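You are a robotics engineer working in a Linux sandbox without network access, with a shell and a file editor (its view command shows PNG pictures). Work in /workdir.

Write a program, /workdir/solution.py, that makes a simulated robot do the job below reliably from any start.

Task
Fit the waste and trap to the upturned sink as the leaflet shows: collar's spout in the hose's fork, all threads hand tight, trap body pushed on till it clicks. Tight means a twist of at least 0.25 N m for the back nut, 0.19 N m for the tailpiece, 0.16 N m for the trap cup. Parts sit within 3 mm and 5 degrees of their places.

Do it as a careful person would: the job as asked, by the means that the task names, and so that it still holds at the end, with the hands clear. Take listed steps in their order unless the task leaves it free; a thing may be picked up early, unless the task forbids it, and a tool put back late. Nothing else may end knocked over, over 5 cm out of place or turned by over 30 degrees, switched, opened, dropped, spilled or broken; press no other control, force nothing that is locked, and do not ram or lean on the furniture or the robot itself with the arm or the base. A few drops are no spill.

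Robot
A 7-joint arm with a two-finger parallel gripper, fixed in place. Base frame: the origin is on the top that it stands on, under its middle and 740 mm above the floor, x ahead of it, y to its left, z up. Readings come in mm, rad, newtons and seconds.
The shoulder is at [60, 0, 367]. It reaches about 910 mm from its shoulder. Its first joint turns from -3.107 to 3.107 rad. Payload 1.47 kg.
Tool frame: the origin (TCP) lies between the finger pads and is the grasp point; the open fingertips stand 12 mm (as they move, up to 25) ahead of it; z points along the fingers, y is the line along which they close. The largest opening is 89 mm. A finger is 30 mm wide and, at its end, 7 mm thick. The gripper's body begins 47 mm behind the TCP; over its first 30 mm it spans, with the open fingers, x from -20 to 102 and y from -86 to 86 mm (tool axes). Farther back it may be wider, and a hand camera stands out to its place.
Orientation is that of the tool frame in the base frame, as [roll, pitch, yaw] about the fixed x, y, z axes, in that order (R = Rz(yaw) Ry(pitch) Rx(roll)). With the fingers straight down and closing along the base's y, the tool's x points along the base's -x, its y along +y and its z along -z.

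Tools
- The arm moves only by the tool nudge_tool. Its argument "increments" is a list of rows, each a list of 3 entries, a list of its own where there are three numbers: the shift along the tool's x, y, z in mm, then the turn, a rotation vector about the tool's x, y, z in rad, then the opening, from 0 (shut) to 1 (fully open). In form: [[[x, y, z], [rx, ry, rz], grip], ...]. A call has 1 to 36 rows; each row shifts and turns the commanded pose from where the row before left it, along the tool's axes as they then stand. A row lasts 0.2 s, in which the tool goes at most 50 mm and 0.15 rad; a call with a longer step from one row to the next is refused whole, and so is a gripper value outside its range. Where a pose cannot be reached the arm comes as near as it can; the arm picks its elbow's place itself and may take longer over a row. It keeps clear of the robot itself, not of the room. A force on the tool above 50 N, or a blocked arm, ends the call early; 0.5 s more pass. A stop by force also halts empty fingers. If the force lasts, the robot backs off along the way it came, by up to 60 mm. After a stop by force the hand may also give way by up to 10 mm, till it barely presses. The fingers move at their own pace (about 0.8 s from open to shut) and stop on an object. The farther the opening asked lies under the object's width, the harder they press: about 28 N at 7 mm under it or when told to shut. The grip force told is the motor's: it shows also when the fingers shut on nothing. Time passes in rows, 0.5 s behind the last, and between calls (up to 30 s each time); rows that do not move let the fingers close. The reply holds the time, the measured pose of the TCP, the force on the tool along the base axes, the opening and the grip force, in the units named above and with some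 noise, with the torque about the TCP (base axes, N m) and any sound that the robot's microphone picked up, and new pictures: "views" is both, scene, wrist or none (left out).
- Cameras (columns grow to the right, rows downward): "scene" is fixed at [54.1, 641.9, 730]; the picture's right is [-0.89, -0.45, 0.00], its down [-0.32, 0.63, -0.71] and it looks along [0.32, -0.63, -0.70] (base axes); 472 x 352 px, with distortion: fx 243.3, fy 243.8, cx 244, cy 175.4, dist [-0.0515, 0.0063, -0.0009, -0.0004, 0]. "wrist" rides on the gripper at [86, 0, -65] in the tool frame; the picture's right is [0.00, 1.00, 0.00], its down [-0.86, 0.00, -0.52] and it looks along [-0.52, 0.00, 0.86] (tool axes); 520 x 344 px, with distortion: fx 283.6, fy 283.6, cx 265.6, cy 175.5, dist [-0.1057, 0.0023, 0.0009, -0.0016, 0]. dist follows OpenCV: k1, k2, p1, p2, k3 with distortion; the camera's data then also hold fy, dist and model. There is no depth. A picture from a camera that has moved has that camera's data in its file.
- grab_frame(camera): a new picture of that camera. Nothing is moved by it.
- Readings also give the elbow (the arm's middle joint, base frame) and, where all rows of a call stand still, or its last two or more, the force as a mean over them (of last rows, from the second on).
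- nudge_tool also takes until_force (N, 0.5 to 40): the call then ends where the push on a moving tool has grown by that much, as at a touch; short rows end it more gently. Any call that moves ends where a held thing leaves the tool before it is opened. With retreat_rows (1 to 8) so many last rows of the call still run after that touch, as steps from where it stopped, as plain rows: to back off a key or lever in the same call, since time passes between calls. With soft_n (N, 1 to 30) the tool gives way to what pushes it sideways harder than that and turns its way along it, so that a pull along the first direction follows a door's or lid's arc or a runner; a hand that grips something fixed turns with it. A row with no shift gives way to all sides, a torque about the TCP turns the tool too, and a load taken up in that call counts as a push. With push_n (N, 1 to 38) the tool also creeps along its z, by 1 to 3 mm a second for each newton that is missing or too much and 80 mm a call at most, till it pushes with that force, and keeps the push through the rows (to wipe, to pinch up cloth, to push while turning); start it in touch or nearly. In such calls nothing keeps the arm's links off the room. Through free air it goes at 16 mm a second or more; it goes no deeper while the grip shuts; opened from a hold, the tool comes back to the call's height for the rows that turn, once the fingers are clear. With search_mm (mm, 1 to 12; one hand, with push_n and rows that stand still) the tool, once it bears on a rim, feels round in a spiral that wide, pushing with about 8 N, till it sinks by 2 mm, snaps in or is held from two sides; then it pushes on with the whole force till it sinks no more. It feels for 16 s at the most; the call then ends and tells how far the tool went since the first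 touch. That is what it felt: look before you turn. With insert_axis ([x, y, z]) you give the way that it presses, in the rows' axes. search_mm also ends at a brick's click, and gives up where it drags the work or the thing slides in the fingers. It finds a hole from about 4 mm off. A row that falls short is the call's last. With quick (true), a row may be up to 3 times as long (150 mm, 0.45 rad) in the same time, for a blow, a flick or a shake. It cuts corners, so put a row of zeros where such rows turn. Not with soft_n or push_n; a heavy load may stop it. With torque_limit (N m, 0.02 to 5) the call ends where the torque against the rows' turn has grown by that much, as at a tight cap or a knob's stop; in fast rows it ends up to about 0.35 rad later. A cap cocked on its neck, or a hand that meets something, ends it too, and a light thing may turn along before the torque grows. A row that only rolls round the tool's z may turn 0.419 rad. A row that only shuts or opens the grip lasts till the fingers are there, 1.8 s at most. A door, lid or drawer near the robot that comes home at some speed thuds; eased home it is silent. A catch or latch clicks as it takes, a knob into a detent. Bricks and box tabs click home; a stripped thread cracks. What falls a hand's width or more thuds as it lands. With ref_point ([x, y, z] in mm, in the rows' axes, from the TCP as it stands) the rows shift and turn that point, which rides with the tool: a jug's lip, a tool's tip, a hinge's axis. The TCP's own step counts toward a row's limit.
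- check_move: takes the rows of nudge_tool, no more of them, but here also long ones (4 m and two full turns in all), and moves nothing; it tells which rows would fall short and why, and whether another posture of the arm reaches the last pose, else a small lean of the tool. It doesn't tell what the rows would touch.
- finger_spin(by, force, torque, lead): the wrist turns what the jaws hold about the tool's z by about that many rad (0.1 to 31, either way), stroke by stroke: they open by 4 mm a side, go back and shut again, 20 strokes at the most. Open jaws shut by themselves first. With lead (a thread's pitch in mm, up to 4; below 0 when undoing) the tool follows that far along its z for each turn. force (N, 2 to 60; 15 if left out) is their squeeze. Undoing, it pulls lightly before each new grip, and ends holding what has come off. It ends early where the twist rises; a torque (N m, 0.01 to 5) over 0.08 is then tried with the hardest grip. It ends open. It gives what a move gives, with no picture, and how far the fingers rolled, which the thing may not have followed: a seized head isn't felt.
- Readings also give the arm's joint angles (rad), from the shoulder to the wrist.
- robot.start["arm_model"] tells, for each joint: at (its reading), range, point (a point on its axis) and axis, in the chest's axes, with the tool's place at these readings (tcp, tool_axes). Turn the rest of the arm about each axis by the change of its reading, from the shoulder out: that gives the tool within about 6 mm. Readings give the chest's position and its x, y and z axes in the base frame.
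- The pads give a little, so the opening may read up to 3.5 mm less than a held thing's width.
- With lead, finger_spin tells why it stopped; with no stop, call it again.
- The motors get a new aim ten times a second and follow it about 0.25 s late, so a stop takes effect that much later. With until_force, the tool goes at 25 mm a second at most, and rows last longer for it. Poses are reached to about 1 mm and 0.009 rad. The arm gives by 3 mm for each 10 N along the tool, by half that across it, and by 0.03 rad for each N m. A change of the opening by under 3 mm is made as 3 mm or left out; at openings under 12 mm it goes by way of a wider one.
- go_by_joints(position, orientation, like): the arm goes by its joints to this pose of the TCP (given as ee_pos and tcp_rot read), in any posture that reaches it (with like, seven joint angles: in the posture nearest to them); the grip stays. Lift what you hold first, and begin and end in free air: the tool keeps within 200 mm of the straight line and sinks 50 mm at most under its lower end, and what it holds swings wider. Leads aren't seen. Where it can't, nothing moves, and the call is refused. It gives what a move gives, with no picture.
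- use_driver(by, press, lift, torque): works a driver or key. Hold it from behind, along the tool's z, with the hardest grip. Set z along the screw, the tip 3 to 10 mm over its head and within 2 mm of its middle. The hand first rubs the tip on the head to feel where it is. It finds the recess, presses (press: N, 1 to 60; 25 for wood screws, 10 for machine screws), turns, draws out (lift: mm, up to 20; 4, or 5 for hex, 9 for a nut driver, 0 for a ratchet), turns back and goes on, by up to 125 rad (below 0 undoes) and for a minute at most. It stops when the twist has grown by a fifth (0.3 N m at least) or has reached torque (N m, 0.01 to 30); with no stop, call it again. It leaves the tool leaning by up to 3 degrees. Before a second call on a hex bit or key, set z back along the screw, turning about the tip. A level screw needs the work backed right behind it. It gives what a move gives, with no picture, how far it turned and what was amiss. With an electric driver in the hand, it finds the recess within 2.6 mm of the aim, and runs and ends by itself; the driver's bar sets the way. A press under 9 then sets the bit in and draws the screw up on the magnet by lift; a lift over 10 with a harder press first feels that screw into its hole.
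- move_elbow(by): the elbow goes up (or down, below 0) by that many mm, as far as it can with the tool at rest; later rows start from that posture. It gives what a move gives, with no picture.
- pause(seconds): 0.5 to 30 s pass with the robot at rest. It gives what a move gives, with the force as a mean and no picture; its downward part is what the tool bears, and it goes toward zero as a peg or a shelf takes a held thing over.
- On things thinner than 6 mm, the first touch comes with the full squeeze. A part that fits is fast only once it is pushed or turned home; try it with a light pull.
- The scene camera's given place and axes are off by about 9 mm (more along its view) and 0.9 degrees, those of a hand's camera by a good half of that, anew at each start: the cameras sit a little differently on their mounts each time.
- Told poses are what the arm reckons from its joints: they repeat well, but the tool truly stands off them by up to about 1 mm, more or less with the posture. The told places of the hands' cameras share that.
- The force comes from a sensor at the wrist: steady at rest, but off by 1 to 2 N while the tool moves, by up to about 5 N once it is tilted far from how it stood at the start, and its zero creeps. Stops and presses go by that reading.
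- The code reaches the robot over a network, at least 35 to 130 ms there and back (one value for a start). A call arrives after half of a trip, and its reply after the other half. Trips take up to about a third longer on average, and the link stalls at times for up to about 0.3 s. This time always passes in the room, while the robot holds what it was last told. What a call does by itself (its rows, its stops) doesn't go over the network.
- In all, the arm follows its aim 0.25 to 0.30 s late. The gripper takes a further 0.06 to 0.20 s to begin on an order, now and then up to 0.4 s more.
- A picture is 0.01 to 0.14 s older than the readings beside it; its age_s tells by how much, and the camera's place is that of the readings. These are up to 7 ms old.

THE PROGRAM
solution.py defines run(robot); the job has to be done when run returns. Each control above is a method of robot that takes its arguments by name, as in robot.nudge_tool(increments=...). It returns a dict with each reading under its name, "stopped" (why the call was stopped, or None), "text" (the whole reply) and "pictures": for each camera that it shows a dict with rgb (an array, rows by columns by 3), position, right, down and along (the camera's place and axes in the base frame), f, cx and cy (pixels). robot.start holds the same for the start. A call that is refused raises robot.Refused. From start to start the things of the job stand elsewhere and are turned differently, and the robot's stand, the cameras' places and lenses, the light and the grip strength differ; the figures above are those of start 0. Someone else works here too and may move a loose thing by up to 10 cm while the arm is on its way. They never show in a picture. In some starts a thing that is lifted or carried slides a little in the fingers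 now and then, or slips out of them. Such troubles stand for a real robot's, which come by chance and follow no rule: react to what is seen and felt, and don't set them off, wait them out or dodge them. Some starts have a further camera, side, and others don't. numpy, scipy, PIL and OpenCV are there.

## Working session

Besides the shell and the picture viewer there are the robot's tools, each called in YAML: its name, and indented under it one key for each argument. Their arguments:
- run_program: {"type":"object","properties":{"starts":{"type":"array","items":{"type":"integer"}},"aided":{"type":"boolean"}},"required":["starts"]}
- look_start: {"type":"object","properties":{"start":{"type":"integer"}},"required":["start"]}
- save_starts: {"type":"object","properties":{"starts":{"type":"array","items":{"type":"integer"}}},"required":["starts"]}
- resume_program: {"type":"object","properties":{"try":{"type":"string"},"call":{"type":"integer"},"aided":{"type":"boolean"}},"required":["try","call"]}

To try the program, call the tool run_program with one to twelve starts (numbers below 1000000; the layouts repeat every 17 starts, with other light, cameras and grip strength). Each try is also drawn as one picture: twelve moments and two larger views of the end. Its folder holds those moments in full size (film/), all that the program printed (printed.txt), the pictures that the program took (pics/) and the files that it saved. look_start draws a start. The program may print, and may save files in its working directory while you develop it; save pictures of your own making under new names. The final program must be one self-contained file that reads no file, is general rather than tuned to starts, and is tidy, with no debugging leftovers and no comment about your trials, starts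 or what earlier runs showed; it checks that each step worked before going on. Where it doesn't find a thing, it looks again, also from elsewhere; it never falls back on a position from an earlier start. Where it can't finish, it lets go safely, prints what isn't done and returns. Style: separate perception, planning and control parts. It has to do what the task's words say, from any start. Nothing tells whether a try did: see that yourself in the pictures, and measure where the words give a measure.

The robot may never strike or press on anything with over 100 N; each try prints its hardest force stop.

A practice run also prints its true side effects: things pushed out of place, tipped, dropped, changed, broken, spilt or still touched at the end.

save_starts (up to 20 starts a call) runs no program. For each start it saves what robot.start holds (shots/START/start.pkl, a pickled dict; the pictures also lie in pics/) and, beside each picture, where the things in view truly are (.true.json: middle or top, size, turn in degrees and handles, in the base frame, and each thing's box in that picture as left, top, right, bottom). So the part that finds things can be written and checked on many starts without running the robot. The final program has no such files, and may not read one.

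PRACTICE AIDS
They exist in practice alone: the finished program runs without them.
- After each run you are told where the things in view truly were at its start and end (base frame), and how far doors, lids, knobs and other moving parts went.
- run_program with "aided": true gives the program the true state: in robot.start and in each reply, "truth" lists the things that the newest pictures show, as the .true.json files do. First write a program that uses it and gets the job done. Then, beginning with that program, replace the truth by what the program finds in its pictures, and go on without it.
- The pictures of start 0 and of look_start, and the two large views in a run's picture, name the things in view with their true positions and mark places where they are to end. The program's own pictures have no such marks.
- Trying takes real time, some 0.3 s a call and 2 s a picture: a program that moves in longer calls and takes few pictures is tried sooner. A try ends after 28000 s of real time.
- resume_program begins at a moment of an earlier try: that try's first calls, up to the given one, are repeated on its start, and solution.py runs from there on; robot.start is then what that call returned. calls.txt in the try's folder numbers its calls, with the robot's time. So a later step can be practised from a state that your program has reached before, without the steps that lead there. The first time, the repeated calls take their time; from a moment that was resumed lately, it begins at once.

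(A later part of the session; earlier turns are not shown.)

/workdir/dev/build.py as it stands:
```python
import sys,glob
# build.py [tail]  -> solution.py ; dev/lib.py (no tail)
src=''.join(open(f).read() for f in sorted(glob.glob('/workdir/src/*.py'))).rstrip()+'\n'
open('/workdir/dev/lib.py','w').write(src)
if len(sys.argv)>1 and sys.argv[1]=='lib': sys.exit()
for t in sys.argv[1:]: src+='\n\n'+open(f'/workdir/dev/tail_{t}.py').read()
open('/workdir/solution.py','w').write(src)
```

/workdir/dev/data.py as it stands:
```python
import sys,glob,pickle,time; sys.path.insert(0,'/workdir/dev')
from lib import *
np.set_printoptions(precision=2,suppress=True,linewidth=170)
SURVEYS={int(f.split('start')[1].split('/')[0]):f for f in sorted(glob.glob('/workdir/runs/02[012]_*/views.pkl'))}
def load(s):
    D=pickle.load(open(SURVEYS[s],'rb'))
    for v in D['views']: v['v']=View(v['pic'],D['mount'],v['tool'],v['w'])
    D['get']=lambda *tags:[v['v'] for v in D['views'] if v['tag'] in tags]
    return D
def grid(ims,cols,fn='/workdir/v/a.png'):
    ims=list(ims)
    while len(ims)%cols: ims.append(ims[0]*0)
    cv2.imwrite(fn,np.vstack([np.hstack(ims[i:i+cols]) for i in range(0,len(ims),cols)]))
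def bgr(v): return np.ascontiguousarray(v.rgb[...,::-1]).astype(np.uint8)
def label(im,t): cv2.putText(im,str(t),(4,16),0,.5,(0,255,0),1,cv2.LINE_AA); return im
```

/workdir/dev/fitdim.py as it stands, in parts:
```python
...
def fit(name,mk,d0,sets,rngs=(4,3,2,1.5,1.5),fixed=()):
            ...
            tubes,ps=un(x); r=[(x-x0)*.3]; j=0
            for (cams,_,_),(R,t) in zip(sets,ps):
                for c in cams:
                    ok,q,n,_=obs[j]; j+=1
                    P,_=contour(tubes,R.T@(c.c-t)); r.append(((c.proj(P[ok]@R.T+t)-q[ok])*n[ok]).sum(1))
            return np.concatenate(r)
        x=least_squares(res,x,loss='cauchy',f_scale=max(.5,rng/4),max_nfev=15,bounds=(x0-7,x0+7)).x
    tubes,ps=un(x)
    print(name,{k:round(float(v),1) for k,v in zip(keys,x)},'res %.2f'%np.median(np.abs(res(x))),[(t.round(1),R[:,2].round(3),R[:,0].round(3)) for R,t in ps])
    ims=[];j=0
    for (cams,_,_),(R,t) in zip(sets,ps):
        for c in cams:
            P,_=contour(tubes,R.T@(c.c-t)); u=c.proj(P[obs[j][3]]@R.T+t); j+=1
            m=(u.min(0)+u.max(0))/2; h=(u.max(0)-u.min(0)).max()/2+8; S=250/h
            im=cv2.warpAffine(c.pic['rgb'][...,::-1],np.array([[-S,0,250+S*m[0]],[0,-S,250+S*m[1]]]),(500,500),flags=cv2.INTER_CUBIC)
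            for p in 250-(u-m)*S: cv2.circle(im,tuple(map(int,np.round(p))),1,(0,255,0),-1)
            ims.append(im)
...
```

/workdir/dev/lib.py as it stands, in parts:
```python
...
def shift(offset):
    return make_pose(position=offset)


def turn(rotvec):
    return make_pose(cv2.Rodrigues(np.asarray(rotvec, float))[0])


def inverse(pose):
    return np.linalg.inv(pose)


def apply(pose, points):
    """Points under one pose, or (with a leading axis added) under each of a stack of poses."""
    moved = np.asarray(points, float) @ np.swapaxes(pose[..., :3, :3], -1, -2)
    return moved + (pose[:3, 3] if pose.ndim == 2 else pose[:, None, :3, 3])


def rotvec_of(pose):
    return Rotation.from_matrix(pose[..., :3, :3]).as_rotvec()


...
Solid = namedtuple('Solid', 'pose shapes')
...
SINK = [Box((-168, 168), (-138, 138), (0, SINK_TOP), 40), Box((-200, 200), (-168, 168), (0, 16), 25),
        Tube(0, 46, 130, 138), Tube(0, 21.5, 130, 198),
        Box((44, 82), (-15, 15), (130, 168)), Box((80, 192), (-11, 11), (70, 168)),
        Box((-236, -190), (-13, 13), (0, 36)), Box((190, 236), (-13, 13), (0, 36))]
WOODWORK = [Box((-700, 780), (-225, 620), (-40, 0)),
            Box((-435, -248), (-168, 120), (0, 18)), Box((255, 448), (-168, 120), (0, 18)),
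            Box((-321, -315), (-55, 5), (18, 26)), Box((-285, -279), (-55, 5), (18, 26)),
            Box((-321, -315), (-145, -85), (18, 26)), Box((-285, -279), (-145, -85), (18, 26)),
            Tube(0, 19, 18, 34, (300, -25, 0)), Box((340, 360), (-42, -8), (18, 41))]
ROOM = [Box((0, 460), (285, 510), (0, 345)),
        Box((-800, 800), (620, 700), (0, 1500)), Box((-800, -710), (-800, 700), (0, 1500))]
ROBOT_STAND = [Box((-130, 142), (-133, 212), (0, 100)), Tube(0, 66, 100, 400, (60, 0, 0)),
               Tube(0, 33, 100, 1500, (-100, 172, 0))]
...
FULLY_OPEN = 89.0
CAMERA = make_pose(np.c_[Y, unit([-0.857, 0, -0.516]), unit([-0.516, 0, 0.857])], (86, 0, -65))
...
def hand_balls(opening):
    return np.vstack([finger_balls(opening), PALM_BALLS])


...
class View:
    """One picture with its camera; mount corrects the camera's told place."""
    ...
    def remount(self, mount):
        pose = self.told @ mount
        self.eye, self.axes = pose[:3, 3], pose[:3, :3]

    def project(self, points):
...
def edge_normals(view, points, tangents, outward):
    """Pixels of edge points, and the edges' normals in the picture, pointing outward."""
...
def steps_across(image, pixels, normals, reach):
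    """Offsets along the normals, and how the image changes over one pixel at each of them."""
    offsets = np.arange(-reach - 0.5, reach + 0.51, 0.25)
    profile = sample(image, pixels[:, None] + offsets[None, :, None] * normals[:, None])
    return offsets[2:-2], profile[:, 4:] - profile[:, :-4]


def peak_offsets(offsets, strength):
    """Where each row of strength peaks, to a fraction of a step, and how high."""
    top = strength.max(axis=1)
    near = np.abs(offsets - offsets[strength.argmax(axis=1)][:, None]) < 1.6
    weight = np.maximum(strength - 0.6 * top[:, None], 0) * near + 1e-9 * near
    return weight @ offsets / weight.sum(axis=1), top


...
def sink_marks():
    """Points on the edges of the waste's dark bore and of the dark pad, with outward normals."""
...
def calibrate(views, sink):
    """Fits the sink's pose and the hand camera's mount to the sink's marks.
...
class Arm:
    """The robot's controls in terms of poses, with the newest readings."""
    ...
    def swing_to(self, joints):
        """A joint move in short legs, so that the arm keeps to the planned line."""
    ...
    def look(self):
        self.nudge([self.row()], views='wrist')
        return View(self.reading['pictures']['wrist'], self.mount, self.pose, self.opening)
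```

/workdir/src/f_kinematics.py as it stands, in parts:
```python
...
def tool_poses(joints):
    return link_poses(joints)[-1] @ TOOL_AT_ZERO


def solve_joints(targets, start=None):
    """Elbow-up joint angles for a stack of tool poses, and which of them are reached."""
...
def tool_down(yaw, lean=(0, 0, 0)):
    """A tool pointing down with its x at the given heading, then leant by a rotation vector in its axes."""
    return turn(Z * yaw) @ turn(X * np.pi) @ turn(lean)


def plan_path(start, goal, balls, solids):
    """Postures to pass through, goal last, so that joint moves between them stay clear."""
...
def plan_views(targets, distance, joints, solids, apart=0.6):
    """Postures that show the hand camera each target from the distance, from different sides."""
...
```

```bash
cd /workdir && cat > dev/tail_x.py <<'EOF'
import pickle,time
def run(robot):
    arm=Arm(robot); out=[]
    np.set_printoptions(precision=2,suppress=True,linewidth=170)
    sink=shift((353.6,-127.3,0))@turn(Z*np.pi/4)
    solids=[Solid(sink,SINK+WOODWORK+ROOM),Solid(np.eye(4),ROBOT_STAND)]
    P,O=sink_marks(); o=O@sink[:3,:3].T
    for q in plan_views(apply(sink,[(-40,45,165),(-90,0,165),(-40,-45,165),(0,0,165)]),235,arm.joints,solids,0.7):
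        for p in plan_path(arm.joints,q,hand_balls(FULLY_OPEN),solids): arm.swing_to(p)
        ref=None
        for i in range(5):
            v=arm.look() if i<3 else View(robot.grab_frame(camera='wrist')['pictures']['wrist'])
            if ref is None: ref=v; rt=arm.pose
            g=lambda w:w.smooth.mean(2)[20:230,100:420]
            W=cv2.findTransformECC(g(ref),g(v),np.eye(2,3,dtype=np.float32),cv2.MOTION_EUCLIDEAN)[1]
            d=inverse(ref.told)@v.told; e=inverse(rt)@arm.pose
            print(i,'img',W[:,2],'%.2f'%np.degrees(W[1,0]),'told',d[:3,3],np.degrees(rotvec_of(d)),'tool',e[:3,3],np.degrees(rotvec_of(e)))
            out.append(dict(pic=dict(rgb=v.rgb.astype(np.uint8)),told=v.told,tool=arm.pose,q=arm.joints))
    print(arm.reading['text'][:700]); print({k:v for k,v in arm.reading['pictures']['wrist'].items() if k!='rgb'})
    pickle.dump(out,open('x.pkl','wb'))
EOF
python3 dev/build.py x
```

```text
(no output)
```

run_program:
  starts: [21]

```text
start 21: the program ran to its end; ended at 28 s after 28 calls; force stops 0; side effects: none; picture: runs/023_start21/film.png
truly, at the start (base frame, mm): waste seal middle [143.0, -359.0, 27.0], turned 40.0 degrees; overflow collar middle [179.0, -521.0, 29.0], turned -167.0 degrees; fibre washer middle [227.0, -429.0, 28.0], turned 43.0 degrees; dip tube middle [637.0, -69.0, 26.0], turned 109.0 degrees; back nut middle [32.0, -293.0, 25.0], turned 67.0 degrees; tailpiece middle [49.0, -441.0, 51.0], turned -142.0 degrees; trap body middle [503.0, 213.0, 35.0], turned -145.0 degrees; trap cup middle [669.0, 60.0, 44.0], turned -92.0 degrees
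truly, at the end (base frame, mm): waste seal middle [143.0, -359.0, 27.0], turned 40.0 degrees; overflow collar middle [179.0, -521.0, 29.0], turned -167.0 degrees; fibre washer middle [227.0, -429.0, 28.0], turned 43.0 degrees; dip tube middle [637.0, -69.0, 26.0], turned 109.0 degrees; back nut middle [32.0, -293.0, 25.0], turned 67.0 degrees; tailpiece middle [49.0, -441.0, 51.0], turned -142.0 degrees; trap body middle [503.0, 213.0, 35.0], turned -145.0 degrees; trap cup middle [669.0, 60.0, 44.0], turned -92.0 degrees
mg [-0.09  0.1 ] -0.04 told [-0.  0.  0.] [0.01 0.01 0.  ] tool [ 0. -0.  0.] [-0.  0. -0.]
2 img [-0.09  0.09] -0.03 told [-0.  0.  0.] [0.01 0.01 0.  ] tool [ 0. -0.  0.] [-0.  0. -0.]
3 img [-0.09  0.1 ] -0.04 told [-0.  0.  0.] [0.01 0.01 0.  ] tool [ 0. -0.  0.] [-0.  0. -0.]
4 img [-0.11  0.09] -0.04 told [-0.  0.  0.] [0.01 0.01 0.  ] tool [ 0. -0.  0.] [-0.  0. -0.]
0 img [ 0. -0.] 0.00 told [-0.  0.  0.] [ 0.  0. -0.] tool [ 0. -0.  0.] [-0.  0. -0.]
1 img [0.04 0.01] -0.00 told [-0.  0.  0.] [-0.01  0.    0.  ] tool [ 0.02 -0.    0.1 ] [-0.  0. -0.]
2 img [ 0.02 -0.03] 0.01 told [ 0.05 -0.06 -0.06] [-0.01  0.    0.  ] tool [ 0. -0.  0.] [-0.  0. -0.]
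3 img [ 0.05 -0.02] 0.01 told [-0.  0.  0.] [-0.01 -0.    0.  ] tool [ 0. -0.  0.] [-0.  0. -0.]
4 img [ 0.03 -0.02] 0.01 told [ 0.05 -0.06 -0.06] [-0.01  0.    0.  ] tool [ 0. -0.  0.] [-0.  0. -0.]
0 img [-0.  0.] -0.00 told [0. 0. 0.] [0. 0. 0.] tool [0. 0. 0.] [-0. -0. -0.]
1 img [-0.05  0.02] -0.00 told [0. 0. 0.] [-0. -0.  0.] tool [0. 0. 0.] [-0. -0. -0.]
2 img [-0.04  0.01] -0.00 told [0. 0. 0.] [-0.  0.  0.] tool [0. 0. 0.] [-0. -0. -0.]
3 img [-0.02  0.02] -0.00 told [0. 0. 0.] [-0. -0.  0.] tool [0. 0. 0.] [-0. -0. -0.]
4 img [-0.01  0.02] -0.00 told [ 0.03 -0.07 -0.07] [-0.  0.  0.] tool [0. 0. 0.] [-0. -0. -0.]
0 img [ 0. -0.] 0.00 told [0. 0. 0.] [ 0.  0. -0.] tool [ 0. -0.  0.] [ 0. -0. -0.]
1 img [-0.06  0.03] -0.02 told [0.1 0.  0. ] [-0.  0. -0.] tool [ 0. -0.  0.] [ 0. -0. -0.]
2 img [-0.06  0.03] -0.02 told [0.1 0.  0. ] [-0.01 -0.   -0.  ] tool [ 0. -0.  0.] [ 0. -0. -0.]
3 img [-0.08  0.04] -0.03 told [0.1 0.  0. ] [-0.01  0.    0.  ] tool [ 0. -0.  0.] [ 0. -0. -0.]
4 img [-0.06  0.04] -0.02 told [0.1 0.  0. ] [-0. -0.  0.] tool [ 0. -0.  0.] [ 0. -0. -0.]
clock: 27.2
ee_pos: [354.2, -77.0, 303.8]
tcp_rot: [-3.14, 0.249, 1.574]
ft_force: [-0.3, 0.2, 0.0]
mean force: [-0.25, 0.18, -0.07]
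torque: [-0.02, -0.04, 0.01]
width: 88.7
gripper_force: 0.1
joint angles: [-0.134, -0.588, 0.04, 2.66, -0.258, 1.059, -1.548]
elbow: [-58.1, 18.0, 639.9]
joints allow a turn about the tool's z of: [1.92, -2.269]
chest position: [-0.0, 0.0, 366.8]
chest axes: [[1.0, 0.0, 0.0], [0.0, 1.0, 0.0], [0.0, 0.0, 1.0]]
{'position': array([353.3,  22.5, 345.8]), 'right': array([ 1.,  0., -0.]), 'down': array([ 0.  , -0.7 ,  0.71]), 'along': array([ 0.  , -0.71, -0.7 ]), 'f': 283.6, 'cx': 265.6, 'cy': 175.5, 'fy': 283.6, 'dist': array([-0.11,  0.  ,  0.  , -0.  ,  0.  ]), 'model': 'radial', 'age_s': 0.028}
```

```bash
cd /workdir && cat > dev/t4.py <<'EOF'
from data import *
for s in (21,4,2):
    D=load(s); print(s)
    for d in D['views'][:9]:
        r=inverse(CAMERA)@inverse(d['tool'])@d['v'].told
        a=d['v'].told[:3,:3]
        print('  ',(inverse(d['tool'])@d['v'].told)[:3,3],np.degrees(rotvec_of(inverse(d['tool'])@d['v'].told@inverse(CAMERA))),'ortho %.5f'%np.abs(a.T@a-np.eye(3)).max(), 'fk',(d['tool']-tool_poses(d['q'][None])[0])[:3,3],np.degrees(rotvec_of(d['tool']@inverse(tool_poses(d['q'][None])[0]))), 'camfk',(d['v'].told-tool_poses(d['q'][None])[0]@CAMERA)[:3,3])
print(D['views'][0]['pic']['right'].tolist(),D['views'][0]['pic']['position'].tolist())
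EOF
python3 dev/t4.py
```

```text
21
   [ 86.76  -0.28 -65.56] [ 0.11 -0.03 -0.03] ortho 0.00018 fk [0.45 0.61 0.34] [-0.05 -0.08  0.08] camfk [-0.31  0.12  0.8 ]
   [ 86.58   0.02 -65.15] [ 0.12  0.02 -0.  ] ortho 0.00018 fk [-1.17 -0.31 -0.55] [ 0.11  0.11 -0.18] camfk [-1.55 -0.54 -0.19]
   [ 86.29   0.38 -64.87] [-0.03 -0.03 -0.01] ortho 0.00016 fk [ 0.19 -0.22  0.2 ] [-0.07 -0.03 -0.01] camfk [-0.06 -0.59  0.13]
   [ 85.71  -0.   -65.03] [-0.15 -0.14  0.02] ortho 0.00010 fk [-0.12 -0.    0.04] [ 0.1  -0.    0.04] camfk [-0.4  -0.08  0.19]
   [ 85.75  -0.51 -65.14] [ 0.03 -0.18 -0.01] ortho 0.00007 fk [-0.41 -0.11 -0.01] [ 0.05  0.01 -0.  ] camfk [-0.9  -0.35  0.28]
   [ 86.32   0.51 -65.28] [-0.11  0.01 -0.06] ortho 0.00007 fk [-0.13  0.08 -0.04] [0.04 0.05 0.06] camfk [-0.2  -0.47  0.25]
   [ 86.67   0.08 -65.01] [-0.   -0.03 -0.04] ortho 0.00010 fk [-0.29  0.02 -0.13] [-0.02 -0.01  0.  ] camfk [-0.72 -0.47 -0.04]
   [ 85.69   0.6  -64.92] [-0.11 -0.01  0.03] ortho 0.00014 fk [-0.03  0.3  -0.01] [ 0.1 -0.  -0. ] camfk [-0.61 -0.13 -0.09]
   [ 86.38   0.27 -65.43] [-0.08 -0.   -0.06] ortho 0.00007 fk [0.   0.26 0.16] [ 0.   -0.04  0.04] camfk [-0.16 -0.16  0.6 ]
4
   [ 85.89   0.63 -65.21] [ 0.08 -0.03 -0.02] ortho 0.00011 fk [-0.25 -0.29  0.38] [ 0.02 -0.11 -0.11] camfk [-0.28  0.37  0.61]
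   [ 86.13   0.11 -65.26] [ 0.01 -0.09  0.06] ortho 0.00006 fk [-0.28  0.1  -0.07] [-0.08  0.08  0.08] camfk [-0.22  0.22  0.34]
   [ 85.84  -0.4  -65.37] [ 0.03 -0.03  0.02] ortho 0.00015 fk [-0.23 -0.39 -0.41] [ 0.    0.1  -0.06] camfk [ 0.07 -0.18 -0.1 ]
   [ 86.74  -0.23 -65.29] [-0.11 -0.05 -0.03] ortho 0.00015 fk [ 0.22  0.53 -0.23] [0.01 0.07 0.03] camfk [ 0.96  1.01 -0.24]
   [ 86.45   0.82 -65.22] [-0.05 -0.09  0.  ] ortho 0.00012 fk [-0.35  0.07 -0.34] [-0.08  0.07  0.05] camfk [ 0.43  0.62 -0.39]
   [ 86.72  -0.28 -65.24] [-0.09  0.05  0.01] ortho 0.00010 fk [0.26 0.1  0.64] [-0.01 -0.01  0.02] camfk [ 0.9  -0.12  1.1 ]
   [ 86.7    0.41 -65.17] [-0.02 -0.12 -0.01] ortho 0.00014 fk [-0.49  0.59 -0.13] [ 0.    0.02 -0.05] camfk [0.31 0.95 0.03]
   [ 86.6   -0.53 -65.46] [-0.13 -0.05 -0.  ] ortho 0.00010 fk [ 0.33  0.51 -0.08] [ 0.07 -0.    0.01] camfk [1.02 1.01 0.22]
   [ 86.64  -0.48 -65.36] [ 0.01 -0.01 -0.01] ortho 0.00011 fk [ 0.35  0.39 -0.31] [-0.    0.08  0.1 ] camfk [ 1.34  0.39 -0.04]
2
   [ 86.58   0.49 -64.94] [-0.03 -0.03  0.02] ortho 0.00007 fk [-0.2   0.15 -0.13] [0.04 0.06 0.03] camfk [-0.44 -0.52 -0.43]
   [ 86.96  -0.08 -64.77] [-0.07 -0.05 -0.05] ortho 0.00009 fk [-0.17 -0.18  0.07] [-0.09 -0.04  0.01] camfk [-0.39 -1.03  0.22]
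   [ 85.86   0.48 -64.96] [-0.13 -0.18 -0.04] ortho 0.00014 fk [-0.36  0.39 -0.74] [ 0.07  0.02 -0.02] camfk [-0.61 -0.12 -0.81]
   [ 86.09  -0.07 -65.3 ] [ 0.01 -0.12 -0.01] ortho 0.00008 fk [-0.3  -0.29 -0.11] [-0.   -0.   -0.02] camfk [-0.29 -0.19  0.19]
   [ 85.94  -0.5  -65.29] [ 0.05 -0.03 -0.04] ortho 0.00004 fk [-0.41 -0.12 -0.32] [-0.03  0.06 -0.04] camfk [-0.68 -0.39  0.02]
   [ 85.7   -0.24 -65.29] [-0.02 -0.09 -0.  ] ortho 0.00011 fk [-0.2   0.64 -0.21] [0.05 0.08 0.05] camfk [-0.45  0.28  0.01]
   [ 86.27   0.59 -65.31] [-0.05 -0.08  0.  ] ortho 0.00011 fk [ 0.24  0.31 -0.07] [0.01 0.01 0.02] camfk [ 0.32 -0.38  0.07]
   [ 86.68   0.2  -65.1 ] [ 0.01 -0.02 -0.08] ortho 0.00014 fk [-0.24 -0.13  0.36] [ 0.04  0.03 -0.03] camfk [-0.48 -0.83  0.44]
   [ 86.41   0.6  -65.05] [-0.09 -0.05  0.  ] ortho 0.00009 fk [0.26 0.21 0.12] [0.03 0.01 0.1 ] camfk [ 0.09 -0.41  0.12]
[-0.9661, -0.2583, -0.0009] [471.9, -278.4, 404.4]
```

```bash
cd /workdir && cat > dev/t5.py <<'EOF'
from data import *
TS={0:(290,110,90),1:(340,260,90),2:(424.3,-56.6,45),3:(340,160,90),4:(353.6,-127.3,45),5:(340,160,90),6:(340,160,90),7:(340,160,90),8:(340,360,90),9:(424.3,-56.6,45),10:(495,14.1,45),11:(495,14.1,45),12:(360,-340,0),13:(340,210,90),14:(290,410,90),15:(340,110,90),16:(340,210,90)}
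def true_sink(s): x,y,a=TS[s%17]; return shift((x,y,0))@turn(Z*np.radians(a))
if __name__=='__main__':
  for s in (21,4,13,10,2):
    D=load(s); V=D['get']('first','cal'); k=true_sink(s); P,O=sink_marks(); out=O@k[:3,:3].T; print(s)
    for v in V:
        m=D['mount']
        for reach in (5,2,2):
            v.remount(m); px,n=edge_normals(v,apply(k,P),np.cross(Z,out),out); off,_=peak_offsets(*steps_across(v.smooth.mean(2),px,n,reach)); at=px+off[:,None]*n
            def res(x):
                v.remount(m@shift(x[:3])@turn(x[3:]/300)); return ((v.project(apply(k,P))-at)*n).sum(1)
            x=least_squares(res,np.zeros(6),loss='cauchy',f_scale=.4).x; r=res(x); m=m@shift(x[:3])@turn(x[3:]/300)
        print('   ',m[:3,3],np.degrees(rotvec_of(m)),'res %.2f'%np.median(abs(r)))
EOF
python3 dev/t5.py
```

```text
21
    [ 0.29 -5.12 -0.37] [-0.82  1.05  0.18] res 0.06
    [ 3.65 -3.93  0.51] [-0.64  0.54  0.1 ] res 0.04
    [ 2.19 -3.4   1.05] [-0.29 -0.29 -0.09] res 0.09
    [ 1.84 -4.69 -0.42] [ 0.03 -0.16 -0.24] res 0.07
    [ 2.47 -4.56 -1.62] [ 0.4   0.28 -0.13] res 0.08
4
    [ -4.81 -11.7    2.1 ] [-1.08  1.55  0.46] res 0.12
    [ 2.63 -7.72  5.87] [-0.32  0.22  0.35] res 0.10
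    [ 7.3  -7.72  7.34] [-0.37 -0.81  0.15] res 0.15
    [ 3.95 -3.9   6.33] [ 0.39 -0.12  0.42] res 0.18
    [ 0.19 -4.12  4.95] [0.51 0.55 0.07] res 0.18
13
    [ 2.3  -5.49  0.38] [-0.91  0.14  0.11] res 0.06
    [ 3.24 -2.52  1.58] [-0.36 -0.09  0.16] res 0.11
    [ 3.46 -1.42  2.44] [-0.57  0.04  0.29] res 0.09
    [ 2.46 -1.23  2.54] [-0.65 -0.01  0.17] res 0.07
    [ 1.74 -1.74  2.4 ] [-0.57 -0.15 -0.02] res 0.09
10
    [ 0.8  -1.92  2.41] [-0.47 -0.03  0.18] res 0.06
    [ 2.12 -0.44  3.63] [-0.14 -0.22  0.18] res 0.09
    [1.67 1.01 4.26] [ 0.02 -0.41  0.07] res 0.09
    [1.53 1.96 3.95] [ 0.17 -0.35  0.03] res 0.07
    [0.21 1.15 4.14] [ 0.21 -0.27  0.11] res 0.06
2
    [ 6.41 -1.91 -4.07] [-0.44 -1.02 -0.14] res 0.14
    [ 4.23  0.93 -3.87] [-0.19 -0.58 -0.27] res 0.08
    [ 3.48  2.06 -3.21] [ 0.4  -0.46 -0.18] res 0.07
    [ 3.25  3.35 -4.13] [ 0.62 -0.06 -0.11] res 0.05
    [ 2.11  1.95 -3.18] [ 0.17  0.19 -0.17] res 0.15
```

```bash
cd /workdir && cat > dev/t6.py <<'EOF'
from t5 import *
for s in sorted(SURVEYS,key=lambda s:(s%17,s)):
    D=load(s); V=D['get']('first','cal'); k=true_sink(s); P,O=sink_marks(); out=O@k[:3,:3].T; line='%2d %2d'%(s%17,s)
    for mode in ('tilt','pad'):
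        x=np.r_[np.zeros(3),D['mount'][:3,3],rotvec_of(D['mount'])*300,np.zeros(3)]
        def pts(x):
            m=shift(x[3:6])@turn(x[6:9]/300)
            for v in V: v.remount(m)
            K=k@shift((x[0],x[1],0))@turn(Z*x[2]/100)
            if mode=='tilt': return apply(K@shift(Z*197)@turn(np.r_[x[9:11],0]/100)@shift(Z*(x[11]-197)),P)
            Q=P.copy(); Q[40:,:2]+=x[9:11]; Q[:,2]+=x[11]; return apply(K,Q)
        for reach in (6,3,2,2):
            W=pts(x); E=[]
            for v in V:
                px,n=edge_normals(v,W,np.cross(Z,out),out); off,_=peak_offsets(*steps_across(v.smooth.mean(2),px,n,reach)); E.append((px+off[:,None]*n,n))
            def res(x):
                W=pts(x); return np.concatenate([((v.project(W)-at)*n).sum(1) for v,(at,n) in zip(V,E)]+[x*.03])
            x=least_squares(res,x,loss='cauchy',f_scale=reach/5).x
        line+=' | %s res %.2f xy %s yaw %.2f extra %s'%(mode,np.median(abs(res(x))),x[:2],x[2]*.573,x[9:]*([.573,.573,1] if mode=='tilt' else 1))
    print(line)
EOF
python3 dev/t6.py
```

```text
 0  0 | tilt res 0.12 xy [0.06 0.47] yaw -0.12 extra [-0.05  0.05  0.95] | pad res 0.12 xy [0.1  0.45] yaw -0.10 extra [-0.12 -0.    1.04]
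 0 17 | tilt res 0.12 xy [0.18 0.27] yaw 0.02 extra [-0.12  0.13  0.63] | pad res 0.11 xy [0.27 0.22] yaw -0.03 extra [-0.35 -0.2   0.87]
 1  1 | tilt res 0.15 xy [-0.26  0.53] yaw 0.07 extra [ 0.19  0.12 -0.39] | pad res 0.13 xy [-0.15  0.54] yaw -0.04 extra [-0.53  0.03 -0.55]
 2  2 | tilt res 0.13 xy [-0.66  0.35] yaw -0.11 extra [-0.    0.17  0.32] | pad res 0.11 xy [-0.56  0.33] yaw -0.15 extra [-0.55 -0.02  0.52]
 3  3 | tilt res 0.15 xy [ 0.73 -0.99] yaw -0.05 extra [0.05 0.18 0.36] | pad res 0.13 xy [ 0.81 -1.  ] yaw -0.11 extra [-0.53  0.02  0.56]
 4  4 | tilt res 0.20 xy [ 0.72 -0.38] yaw 0.10 extra [0.04 0.3  0.3 ] | pad res 0.19 xy [ 0.89 -0.43] yaw -0.17 extra [-0.94 -0.2   0.81]
 4 21 | tilt res 0.25 xy [-2.41 -1.95] yaw -1.59 extra [-0.1   0.93 -1.14] | pad res 0.30 xy [-2.44 -1.94] yaw -0.40 extra [-1.07 -0.16  0.92]
 5  5 | tilt res 0.15 xy [-0.44 -0.2 ] yaw 0.23 extra [0.01 0.24 0.04] | pad res 0.17 xy [-0.44 -0.19] yaw 0.24 extra [-0.43  0.05  0.16]
 6  6 | tilt res 0.12 xy [ 0.63 -0.29] yaw 0.11 extra [-0.01  0.14 -0.07] | pad res 0.12 xy [ 0.65 -0.29] yaw 0.07 extra [-0.31 -0.05  0.03]
 6 23 | tilt res 0.09 xy [0.38 0.09] yaw -0.00 extra [-0.12 -0.24  0.57] | pad res 0.12 xy [0.42 0.09] yaw -0.01 extra [ 0.26 -0.21  0.52]
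 7  7 | tilt res 0.16 xy [0.   0.25] yaw -0.04 extra [-0.09  0.17 -0.17] | pad res 0.16 xy [0.03 0.25] yaw -0.17 extra [-0.4  -0.33 -0.09]
 8  8 | tilt res 0.11 xy [-0.08  0.33] yaw 0.05 extra [ 0.04 -0.03  0.93] | pad res 0.11 xy [-0.05  0.32] yaw 0.04 extra [-0.01  0.03  0.89]
 9  9 | tilt res 0.13 xy [ 0.79 -0.54] yaw 0.12 extra [-0.06  0.01  0.14] | pad res 0.13 xy [ 0.83 -0.54] yaw 0.18 extra [-0.11  0.02  0.21]
10 10 | tilt res 0.16 xy [ 0.71 -0.82] yaw -0.21 extra [-0.16  0.23 -0.39] | pad res 0.16 xy [ 0.69 -0.84] yaw -0.29 extra [-0.36 -0.2  -0.22]
11 11 | tilt res 0.14 xy [-0.49 -0.91] yaw -0.04 extra [ 0.14 -0.09 -0.03] | pad res 0.14 xy [-0.39 -0.89] yaw -0.00 extra [-0.01  0.2   0.12]
12 12 | tilt res 0.10 xy [ 0.55 -0.14] yaw -0.08 extra [0.03 0.06 0.02] | pad res 0.10 xy [ 0.63 -0.14] yaw -0.10 extra [-0.29 -0.    0.15]
13 13 | tilt res 0.11 xy [ 1.37 -0.13] yaw 0.31 extra [ 0.03 -0.18 -0.11] | pad res 0.13 xy [ 1.42 -0.11] yaw 0.37 extra [ 0.22  0.04 -0.18]
13 30 | tilt res 0.10 xy [-0.25 -0.79] yaw -0.19 extra [0.   0.1  0.67] | pad res 0.11 xy [-0.22 -0.79] yaw -0.21 extra [-0.29 -0.03  0.73]
14 14 | tilt res 0.18 xy [-0.62  0.51] yaw 0.30 extra [-0.05  0.17  1.15] | pad res 0.16 xy [-0.56  0.51] yaw 0.28 extra [-0.5  -0.04  1.08]
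15 15 | tilt res 0.19 xy [-0.11 -0.63] yaw -0.08 extra [0.04 0.09 0.11] | pad res 0.19 xy [ 0.06 -0.64] yaw -0.12 extra [-0.5  -0.01  0.54]
15 32 | tilt res 0.18 xy [-0.36  0.87] yaw -0.11 extra [-0.06  0.35 -0.16] | pad res 0.17 xy [-0.29  0.8 ] yaw -0.20 extra [-0.69 -0.15  0.16]
16 16 | tilt res 0.13 xy [0.06 0.37] yaw -0.02 extra [ 0.03  0.22 -0.77] | pad res 0.14 xy [0.09 0.38] yaw -0.04 extra [-0.38  0.01 -0.64]
```

```bash
cd /workdir && cat > dev/tail_x.py <<'EOF'
import pickle,time
def run(robot):
    arm=Arm(robot); out=[]
    sink=shift((353.6,-127.3,0))@turn(Z*np.pi/4)
    solids=[Solid(sink,SINK+WOODWORK+ROOM),Solid(np.eye(4),ROBOT_STAND)]
    for yaw in list(range(-180,140,30))+list(range(110,-180,-60)):
        T=tool_down(np.radians(yaw),(0,0.2,0)); T[:3,3]=apply(sink,(-45,0,165))-200*(T@CAMERA)[:3,2]-T[:3,:3]@CAMERA[:3,3]
        q,ok=solve_joints(T[None])
        if not ok[0]: continue
        for p in plan_path(arm.joints,q[0],hand_balls(FULLY_OPEN),solids): arm.swing_to(p)
        v=arm.look(); out.append(dict(tag='cal',pic=arm.reading['pictures']['wrist'],tool=arm.pose,w=arm.opening,q=arm.joints,goal=T))
    pickle.dump(out,open('x.pkl','wb'))
EOF
python3 dev/build.py x
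cat > dev/t7.py <<'EOF'
from t5 import *
D=pickle.load(open(glob.glob('/workdir/runs/024*/x.pkl')[0],'rb')); V=[View(d['pic'],np.eye(4),d['tool'],d['w']) for d in D]
k,m0,sh=calibrate(V,true_sink(21)); print(k[:2,3],np.degrees(rotvec_of(k)),m0[:3,3],np.degrees(rotvec_of(m0)),np.round(sh,2))
P,O=sink_marks(); out=O@k[:3,:3].T
for v,d in zip(V,D):
    m=m0
    for reach in (4,2,2):
        v.remount(m); px,n=edge_normals(v,apply(k,P),np.cross(Z,out),out); off,_=peak_offsets(*steps_across(v.smooth.mean(2),px,n,reach)); at=px+off[:,None]*n
        def res(x):
            v.remount(m@shift(x[:3])@turn(x[3:]/300)); return ((v.project(apply(k,P))-at)*n).sum(1)
        x=least_squares(res,np.zeros(6),loss='cauchy',f_scale=.4).x; r=res(x); m=m@shift(x[:3])@turn(x[3:]/300)
    E=inverse(k)@(v.told@m)@inverse(v.told@m0)@k; F=tool_poses(d['q'][None])[0]
    print('j7 %5.2f'%d['q'][6],'rot',np.degrees(rotvec_of(E)),'at bore',apply(E,Z*197)-Z*197,'res %.2f'%np.median(abs(r)),'told-goal',(d['tool']-d['goal'])[:3,3],np.degrees(rotvec_of(d['tool']@inverse(d['goal']))),'cam-fk',(v.told-F@CAMERA)[:3,3])
EOF
```

```text
(no output)
```

run_program:
  starts: [21]
  aided: true

```text
start 21: the program ran to its end; ended at 44 s after 34 calls; force stops 0; side effects: none; picture: runs/024_start21/film.png
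truly, at the start (base frame, mm): waste seal middle [143.0, -359.0, 27.0], turned 40.0 degrees; overflow collar middle [179.0, -521.0, 29.0], turned -167.0 degrees; fibre washer middle [227.0, -429.0, 28.0], turned 43.0 degrees; dip tube middle [637.0, -69.0, 26.0], turned 109.0 degrees; back nut middle [32.0, -293.0, 25.0], turned 67.0 degrees; tailpiece middle [49.0, -441.0, 51.0], turned -142.0 degrees; trap body middle [503.0, 213.0, 35.0], turned -145.0 degrees; trap cup middle [669.0, 60.0, 44.0], turned -92.0 degrees
truly, at the end (base frame, mm): waste seal middle [143.0, -359.0, 27.0], turned 40.0 degrees; overflow collar middle [179.0, -521.0, 29.0], turned -167.0 degrees; fibre washer middle [227.0, -429.0, 28.0], turned 43.0 degrees; dip tube middle [637.0, -69.0, 26.0], turned 109.0 degrees; back nut middle [32.0, -293.0, 25.0], turned 67.0 degrees; tailpiece middle [49.0, -441.0, 51.0], turned -142.0 degrees; trap body middle [503.0, 213.0, 35.0], turned -145.0 degrees; trap cup middle [669.0, 60.0, 44.0], turned -92.0 degrees
```

```bash
cd /workdir && python3 dev/t7.py
```

```text
[ 352.51 -129.21] [ 0.    0.   45.45] [ 2.81 -2.86  1.14] [ 0.02  0.22 -0.21] [1.   1.   1.   1.   1.   0.99 1.   1.   1.   0.96 1.   1.   1.   1.   1.   0.99]
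j7  2.71 rot [ 0.08 -0.54  0.1 ] at bore [-0.72  0.25  0.8 ] res 0.09 told-goal [-0.09 -0.48 -0.23] [-0.02  0.06 -0.02] cam-fk [-0.96 -0.26  0.47]
j7  2.29 rot [ 0.13 -0.54  0.09] at bore [-0.55  0.21  0.7 ] res 0.08 told-goal [ 0.09 -0.23  0.47] [ 0.21 -0.08 -0.14] cam-fk [-0.71 -0.43  0.73]
j7  1.80 rot [ 0.33 -0.51  0.21] at bore [-0.52 -0.02  0.77] res 0.09 told-goal [ 0.37 -0.11  0.17] [0.07 0.   0.07] cam-fk [-0.49 -0.42  0.62]
j7  1.27 rot [ 0.45 -0.5   0.27] at bore [-0.57 -0.2   0.77] res 0.08 told-goal [-0.08 -0.59 -0.03] [-0.11  0.2  -0.11] cam-fk [-0.95 -1.13  0.65]
j7  0.65 rot [ 0.43 -0.45  0.18] at bore [-0.29 -0.2   0.76] res 0.07 told-goal [-0.13 -0.01 -0.13] [-0.05 -0.13 -0.09] cam-fk [-0.2  -0.55  0.14]
j7 -0.02 rot [ 0.33 -0.29  0.18] at bore [ 0.07 -0.4   0.52] res 0.07 told-goal [ 0.15  0.27 -0.43] [0.01 0.19 0.07] cam-fk [-0.04 -0.33  0.86]
j7 -0.69 rot [ 0.26 -0.28  0.13] at bore [ 0.06 -0.44  0.88] res 0.07 told-goal [ 0.22 -0.18  0.07] [-0.03  0.06 -0.01] cam-fk [-0.53 -0.43  0.26]
j7 -1.33 rot [ 0.13 -0.22  0.11] at bore [-0.02 -0.01  0.94] res 0.08 told-goal [ 0.05 -0.23 -0.03] [-0.11  0.13 -0.1 ] cam-fk [-0.22  0.04  0.01]
j7 -1.85 rot [ 0.07 -0.27  0.12] at bore [0.27 0.02 1.02] res 0.10 told-goal [-0.33 -0.05 -0.03] [-0.19  0.01 -0.2 ] cam-fk [-0.36  0.23  0.52]
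j7 -2.30 rot [-0.05 -0.31  0.06] at bore [-0.35  0.14  0.93] res 0.07 told-goal [ 0.12  0.12 -0.13] [-0.17  0.02 -0.27] cam-fk [-0.25  0.59  0.35]
j7 -2.74 rot [-0.01 -0.37  0.11] at bore [-0.28  0.39  0.65] res 0.07 told-goal [ 0.07 -0.15 -0.23] [-0.1  -0.16  0.07] cam-fk [-0.84 -0.26  0.65]
j7 -2.60 rot [-0.02 -0.35  0.08] at bore [-0.31  0.34  0.85] res 0.07 told-goal [ 0.35 -0.13 -0.43] [-0.13 -0.14 -0.01] cam-fk [-0.72 -0.    0.16]
j7 -1.69 rot [ 0.04 -0.27  0.1 ] at bore [-0.07 -0.11  1.18] res 0.09 told-goal [ 0.39  0.32 -0.63] [-0.03  0.05 -0.03] cam-fk [-0.69  0.1  -0.4 ]
j7 -0.48 rot [ 0.29 -0.28  0.16] at bore [-0.18 -0.34  0.77] res 0.07 told-goal [ 0.06 -0.23  0.07] [0.23 0.13 0.07] cam-fk [ 0.03 -0.2   1.  ]
j7  0.86 rot [ 0.49 -0.47  0.2 ] at bore [-0.29 -0.51  0.77] res 0.07 told-goal [-0.41  0.07 -0.23] [-0.13 -0.14  0.23] cam-fk [-0.54 -0.54  0.48]
j7  1.97 rot [ 0.33 -0.53  0.2 ] at bore [-0.51  0.22  0.89] res 0.09 told-goal [-0.15  0.02  0.17] [-0.03  0.14 -0.02] cam-fk [-0.62 -0.53  0.34]
```

```bash
cd /workdir && cat > dev/t8.py <<'EOF'
from t5 import *
def run(Ds,k,mode,padu=0,sig=.004):
    V=[View(d['pic'],np.eye(4),d['tool'],d['w']) for d in Ds]; Q=np.array([d['q'] for d in Ds]); told=[v.told.copy() for v in V]
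    k1,m0,_=calibrate(V,k)
    P,O=sink_marks(); out=O@k[:3,:3].T; P[40:,0]+=padu; F=tool_poses(Q)
    d=inverse(k)@k1; x=np.r_[d[:2,3],rotvec_of(d)[2]*100,m0[:3,3],rotvec_of(m0)*300,np.zeros(8)]
    def pts(x):
        m=shift(x[3:6])@turn(x[6:9]/300); G=tool_poses(Q+x[9:16]*sig*(mode>0))
        for v,t,f,g in zip(V,told,F,G): v.told=g@inverse(f)@t; v.remount(m)
        return apply(k@shift((x[0],x[1],0))@turn(Z*x[2]/100),P)
    for reach in (4,2,2):
        W=pts(x); E=[]
        for v in V:
            px,n=edge_normals(v,W,np.cross(Z,out),out); off,_=peak_offsets(*steps_across(v.smooth.mean(2),px,n,reach)); E.append((px+off[:,None]*n,n))
        def res(x):
            W=pts(x); return np.concatenate([((v.project(W)-at)*n).sum(1) for v,(at,n) in zip(V,E)]+[x[:9]*.03,x[9:]*.5])
        x=least_squares(res,x,loss='cauchy',f_scale=reach/4).x
    r=res(x); return 'res %.2f xy %s yaw %.2f mount %s dq %s'%(np.median(abs(r)),x[:2],x[2]*.573,x[3:6],np.degrees(x[10:15]*sig))
Ds=pickle.load(open(glob.glob('/workdir/runs/024*/x.pkl')[0],'rb'))
for mode in (0,1):
  for padu in (0,-.4): print(mode,padu,run(Ds,true_sink(21),mode,padu))
Dd=[d for d in load(21)['views'] if d['tag'] in('first','cal')]
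for mode in (0,1): print(run(Dd,true_sink(21),mode),'\n',run(Dd+Ds,true_sink(21),mode))
EOF
python3 dev/t8.py
```

```text
0 0 res 0.22 xy [-2.15  1.23] yaw 2.82 mount [-0.1  -2.9   1.12] dq [0. 0. 0. 0. 0.]
0 -0.4 res 0.19 xy [-2.01  2.27] yaw 4.16 mount [-1.83 -3.03  0.7 ] dq [0. 0. 0. 0. 0.]
1 0 res 0.14 xy [-0.52  3.96] yaw 5.04 mount [-3.85 -2.8  -1.22] dq [ 0.1  -0.02  0.25  0.46 -0.3 ]
1 -0.4 res 0.12 xy [-1.62  4.39] yaw 5.49 mount [-4.19 -2.51 -1.78] dq [ 0.12 -0.09  0.3   0.22 -0.32]
res 0.32 xy [-3.01 -2.15] yaw -1.25 mount [ 4.04 -4.79  1.19] dq [0. 0. 0. 0. 0.] 
 res 0.29 xy [-2.2  -1.47] yaw -0.70 mount [ 4.32 -2.87  1.19] dq [0. 0. 0. 0. 0.]
res 0.13 xy [-1.22  1.14] yaw 0.32 mount [ 2.31 -2.77 -1.84] dq [-0.22 -0.    0.59  0.31 -0.37] 
 res 0.16 xy [-0.89 -0.25] yaw -0.01 mount [ 2.54 -3.05 -0.43] dq [-0.05 -0.08  0.24  0.36 -0.23]
```

```bash
cd /workdir && cat > dev/t9.py <<'EOF'
from t5 import *
Ds=pickle.load(open(glob.glob('/workdir/runs/024*/x.pkl')[0],'rb')); k=true_sink(21)
P,O=sink_marks(); out=O@k[:3,:3].T
V=[View(d['pic'],np.eye(4),d['tool'],d['w']) for d in Ds]; k1,m0,_=calibrate(V,k)
# camera pose of each view from the picture alone
C=[]
for v in V:
    m=m0
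    for reach in (4,2,2):
        v.remount(m); px,n=edge_normals(v,apply(k1,P),np.cross(Z,out),out); off,_=peak_offsets(*steps_across(v.smooth.mean(2),px,n,reach)); at=px+off[:,None]*n
        def res(x):
            v.remount(m@shift(x[:3])@turn(x[3:]/300)); return ((v.project(apply(k1,P))-at)*n).sum(1)
        x=least_squares(res,np.zeros(6),loss='cauchy',f_scale=.4).x; m=m@shift(x[:3])@turn(x[3:]/300)
    C.append(v.told@m)
j=np.array([d['q'][6] for d in Ds]); B=np.c_[np.ones(len(j)),np.cos(j),np.sin(j),np.cos(2*j),np.sin(2*j)]
for name,T in dict(cam=[v.told for v in V],tool=[d['tool']@CAMERA for d in Ds],goal=[d['goal']@CAMERA for d in Ds],fk=[tool_poses(d['q'][None])[0]@CAMERA for d in Ds]).items():
    b=apply(k1,(-30,0,180)); E=np.array([np.r_[apply(t@inverse(c),b)-b,np.degrees(rotvec_of(t@inverse(c)))] for t,c in zip(T,C)])
    r=E-B@np.linalg.lstsq(B,E,rcond=None)[0]; print(name,r.std(0)*np.sqrt(16/11))
EOF
python3 dev/t9.py
```

```text
cam [0.14 0.12 0.08 0.03 0.02 0.03]
tool [0.14 0.11 0.07 0.06 0.04 0.02]
goal [0.27 0.28 0.2  0.07 0.12 0.13]
fk [0.36 0.28 0.27 0.04 0.06 0.06]
```

```bash
cd /workdir && cat > dev/t10.py <<'EOF'
from t5 import *
def run(Ds,k,src,mode,padu=-.3,sig=.004):
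    V=[View(d['pic'],np.eye(4),d['tool'],d['w']) for d in Ds]; Q=np.array([d['q'] for d in Ds])
    if src=='tool':
        for v in V: v.told=v.tool@CAMERA
    told=[v.told.copy() for v in V]
    k1,m0,_=calibrate(V,k)
    P,O=sink_marks(); out=O@k[:3,:3].T; P[40:,0]+=padu; F=tool_poses(Q)
    d=inverse(k)@k1; x=np.r_[d[:2,3],rotvec_of(d)[2]*100,m0[:3,3],rotvec_of(m0)*300,np.zeros(9)]
    def pts(x):
        m=shift(x[3:6])@turn(x[6:9]/300); G=tool_poses(Q+x[9:16]*sig*(mode==1))
        for v,t,f,g in zip(V,told,F,G): v.told=g@inverse(f)@t; v.remount(m)
        return apply(k@shift((x[0],x[1],197))@turn(np.r_[x[16:]*sig*(mode==2),x[2]/100])@shift(-197*Z),P)
    for reach in (4,2,2):
        W=pts(x); E=[]
        for v in V:
            px,n=edge_normals(v,W,np.cross(Z,out),out); off,_=peak_offsets(*steps_across(v.smooth.mean(2),px,n,reach)); E.append((px+off[:,None]*n,n))
        def res(x):
            W=pts(x); return np.concatenate([((v.project(W)-at)*n).sum(1) for v,(at,n) in zip(V,E)]+[x[:6]*.03,x[6:9]*.5,x[9:]*.5])
        x=least_squares(res,x,loss='cauchy',f_scale=reach/4).x
    r=res(x); return np.r_[np.median(abs(r)),x[:2],x[2]*.573]
R=[]
for s in sorted(SURVEYS):
    Dd=[d for d in load(s)['views'] if d['tag'] in('first','cal')]
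    R.append([run(Dd,true_sink(s),src,mode) for src in('cam','tool') for mode in (0,1,2)])
print(np.sqrt((np.array(R)**2).mean(0)).round(3))
EOF
python3 dev/t10.py
```

```text
[[0.17 0.84 0.7  0.27]
 [0.13 0.75 0.57 0.15]
 [0.17 0.71 0.68 0.26]
 [0.18 0.53 0.59 0.37]
 [0.13 0.95 0.67 0.21]
 [0.18 0.44 0.58 0.33]]
```

```bash
cd /workdir
cat > dev/t11.py <<'EOF'
from data import *
ims=[]
for s in (0,4,6,10):
    D=load(s)
    for v in D['get']('survey-1')[:2]+D['get']('survey1')[:2]: ims.append(label(bgr(v),s))
grid(ims,4)
EOF
python3 dev/t11.py
```

```text
(no output)
```

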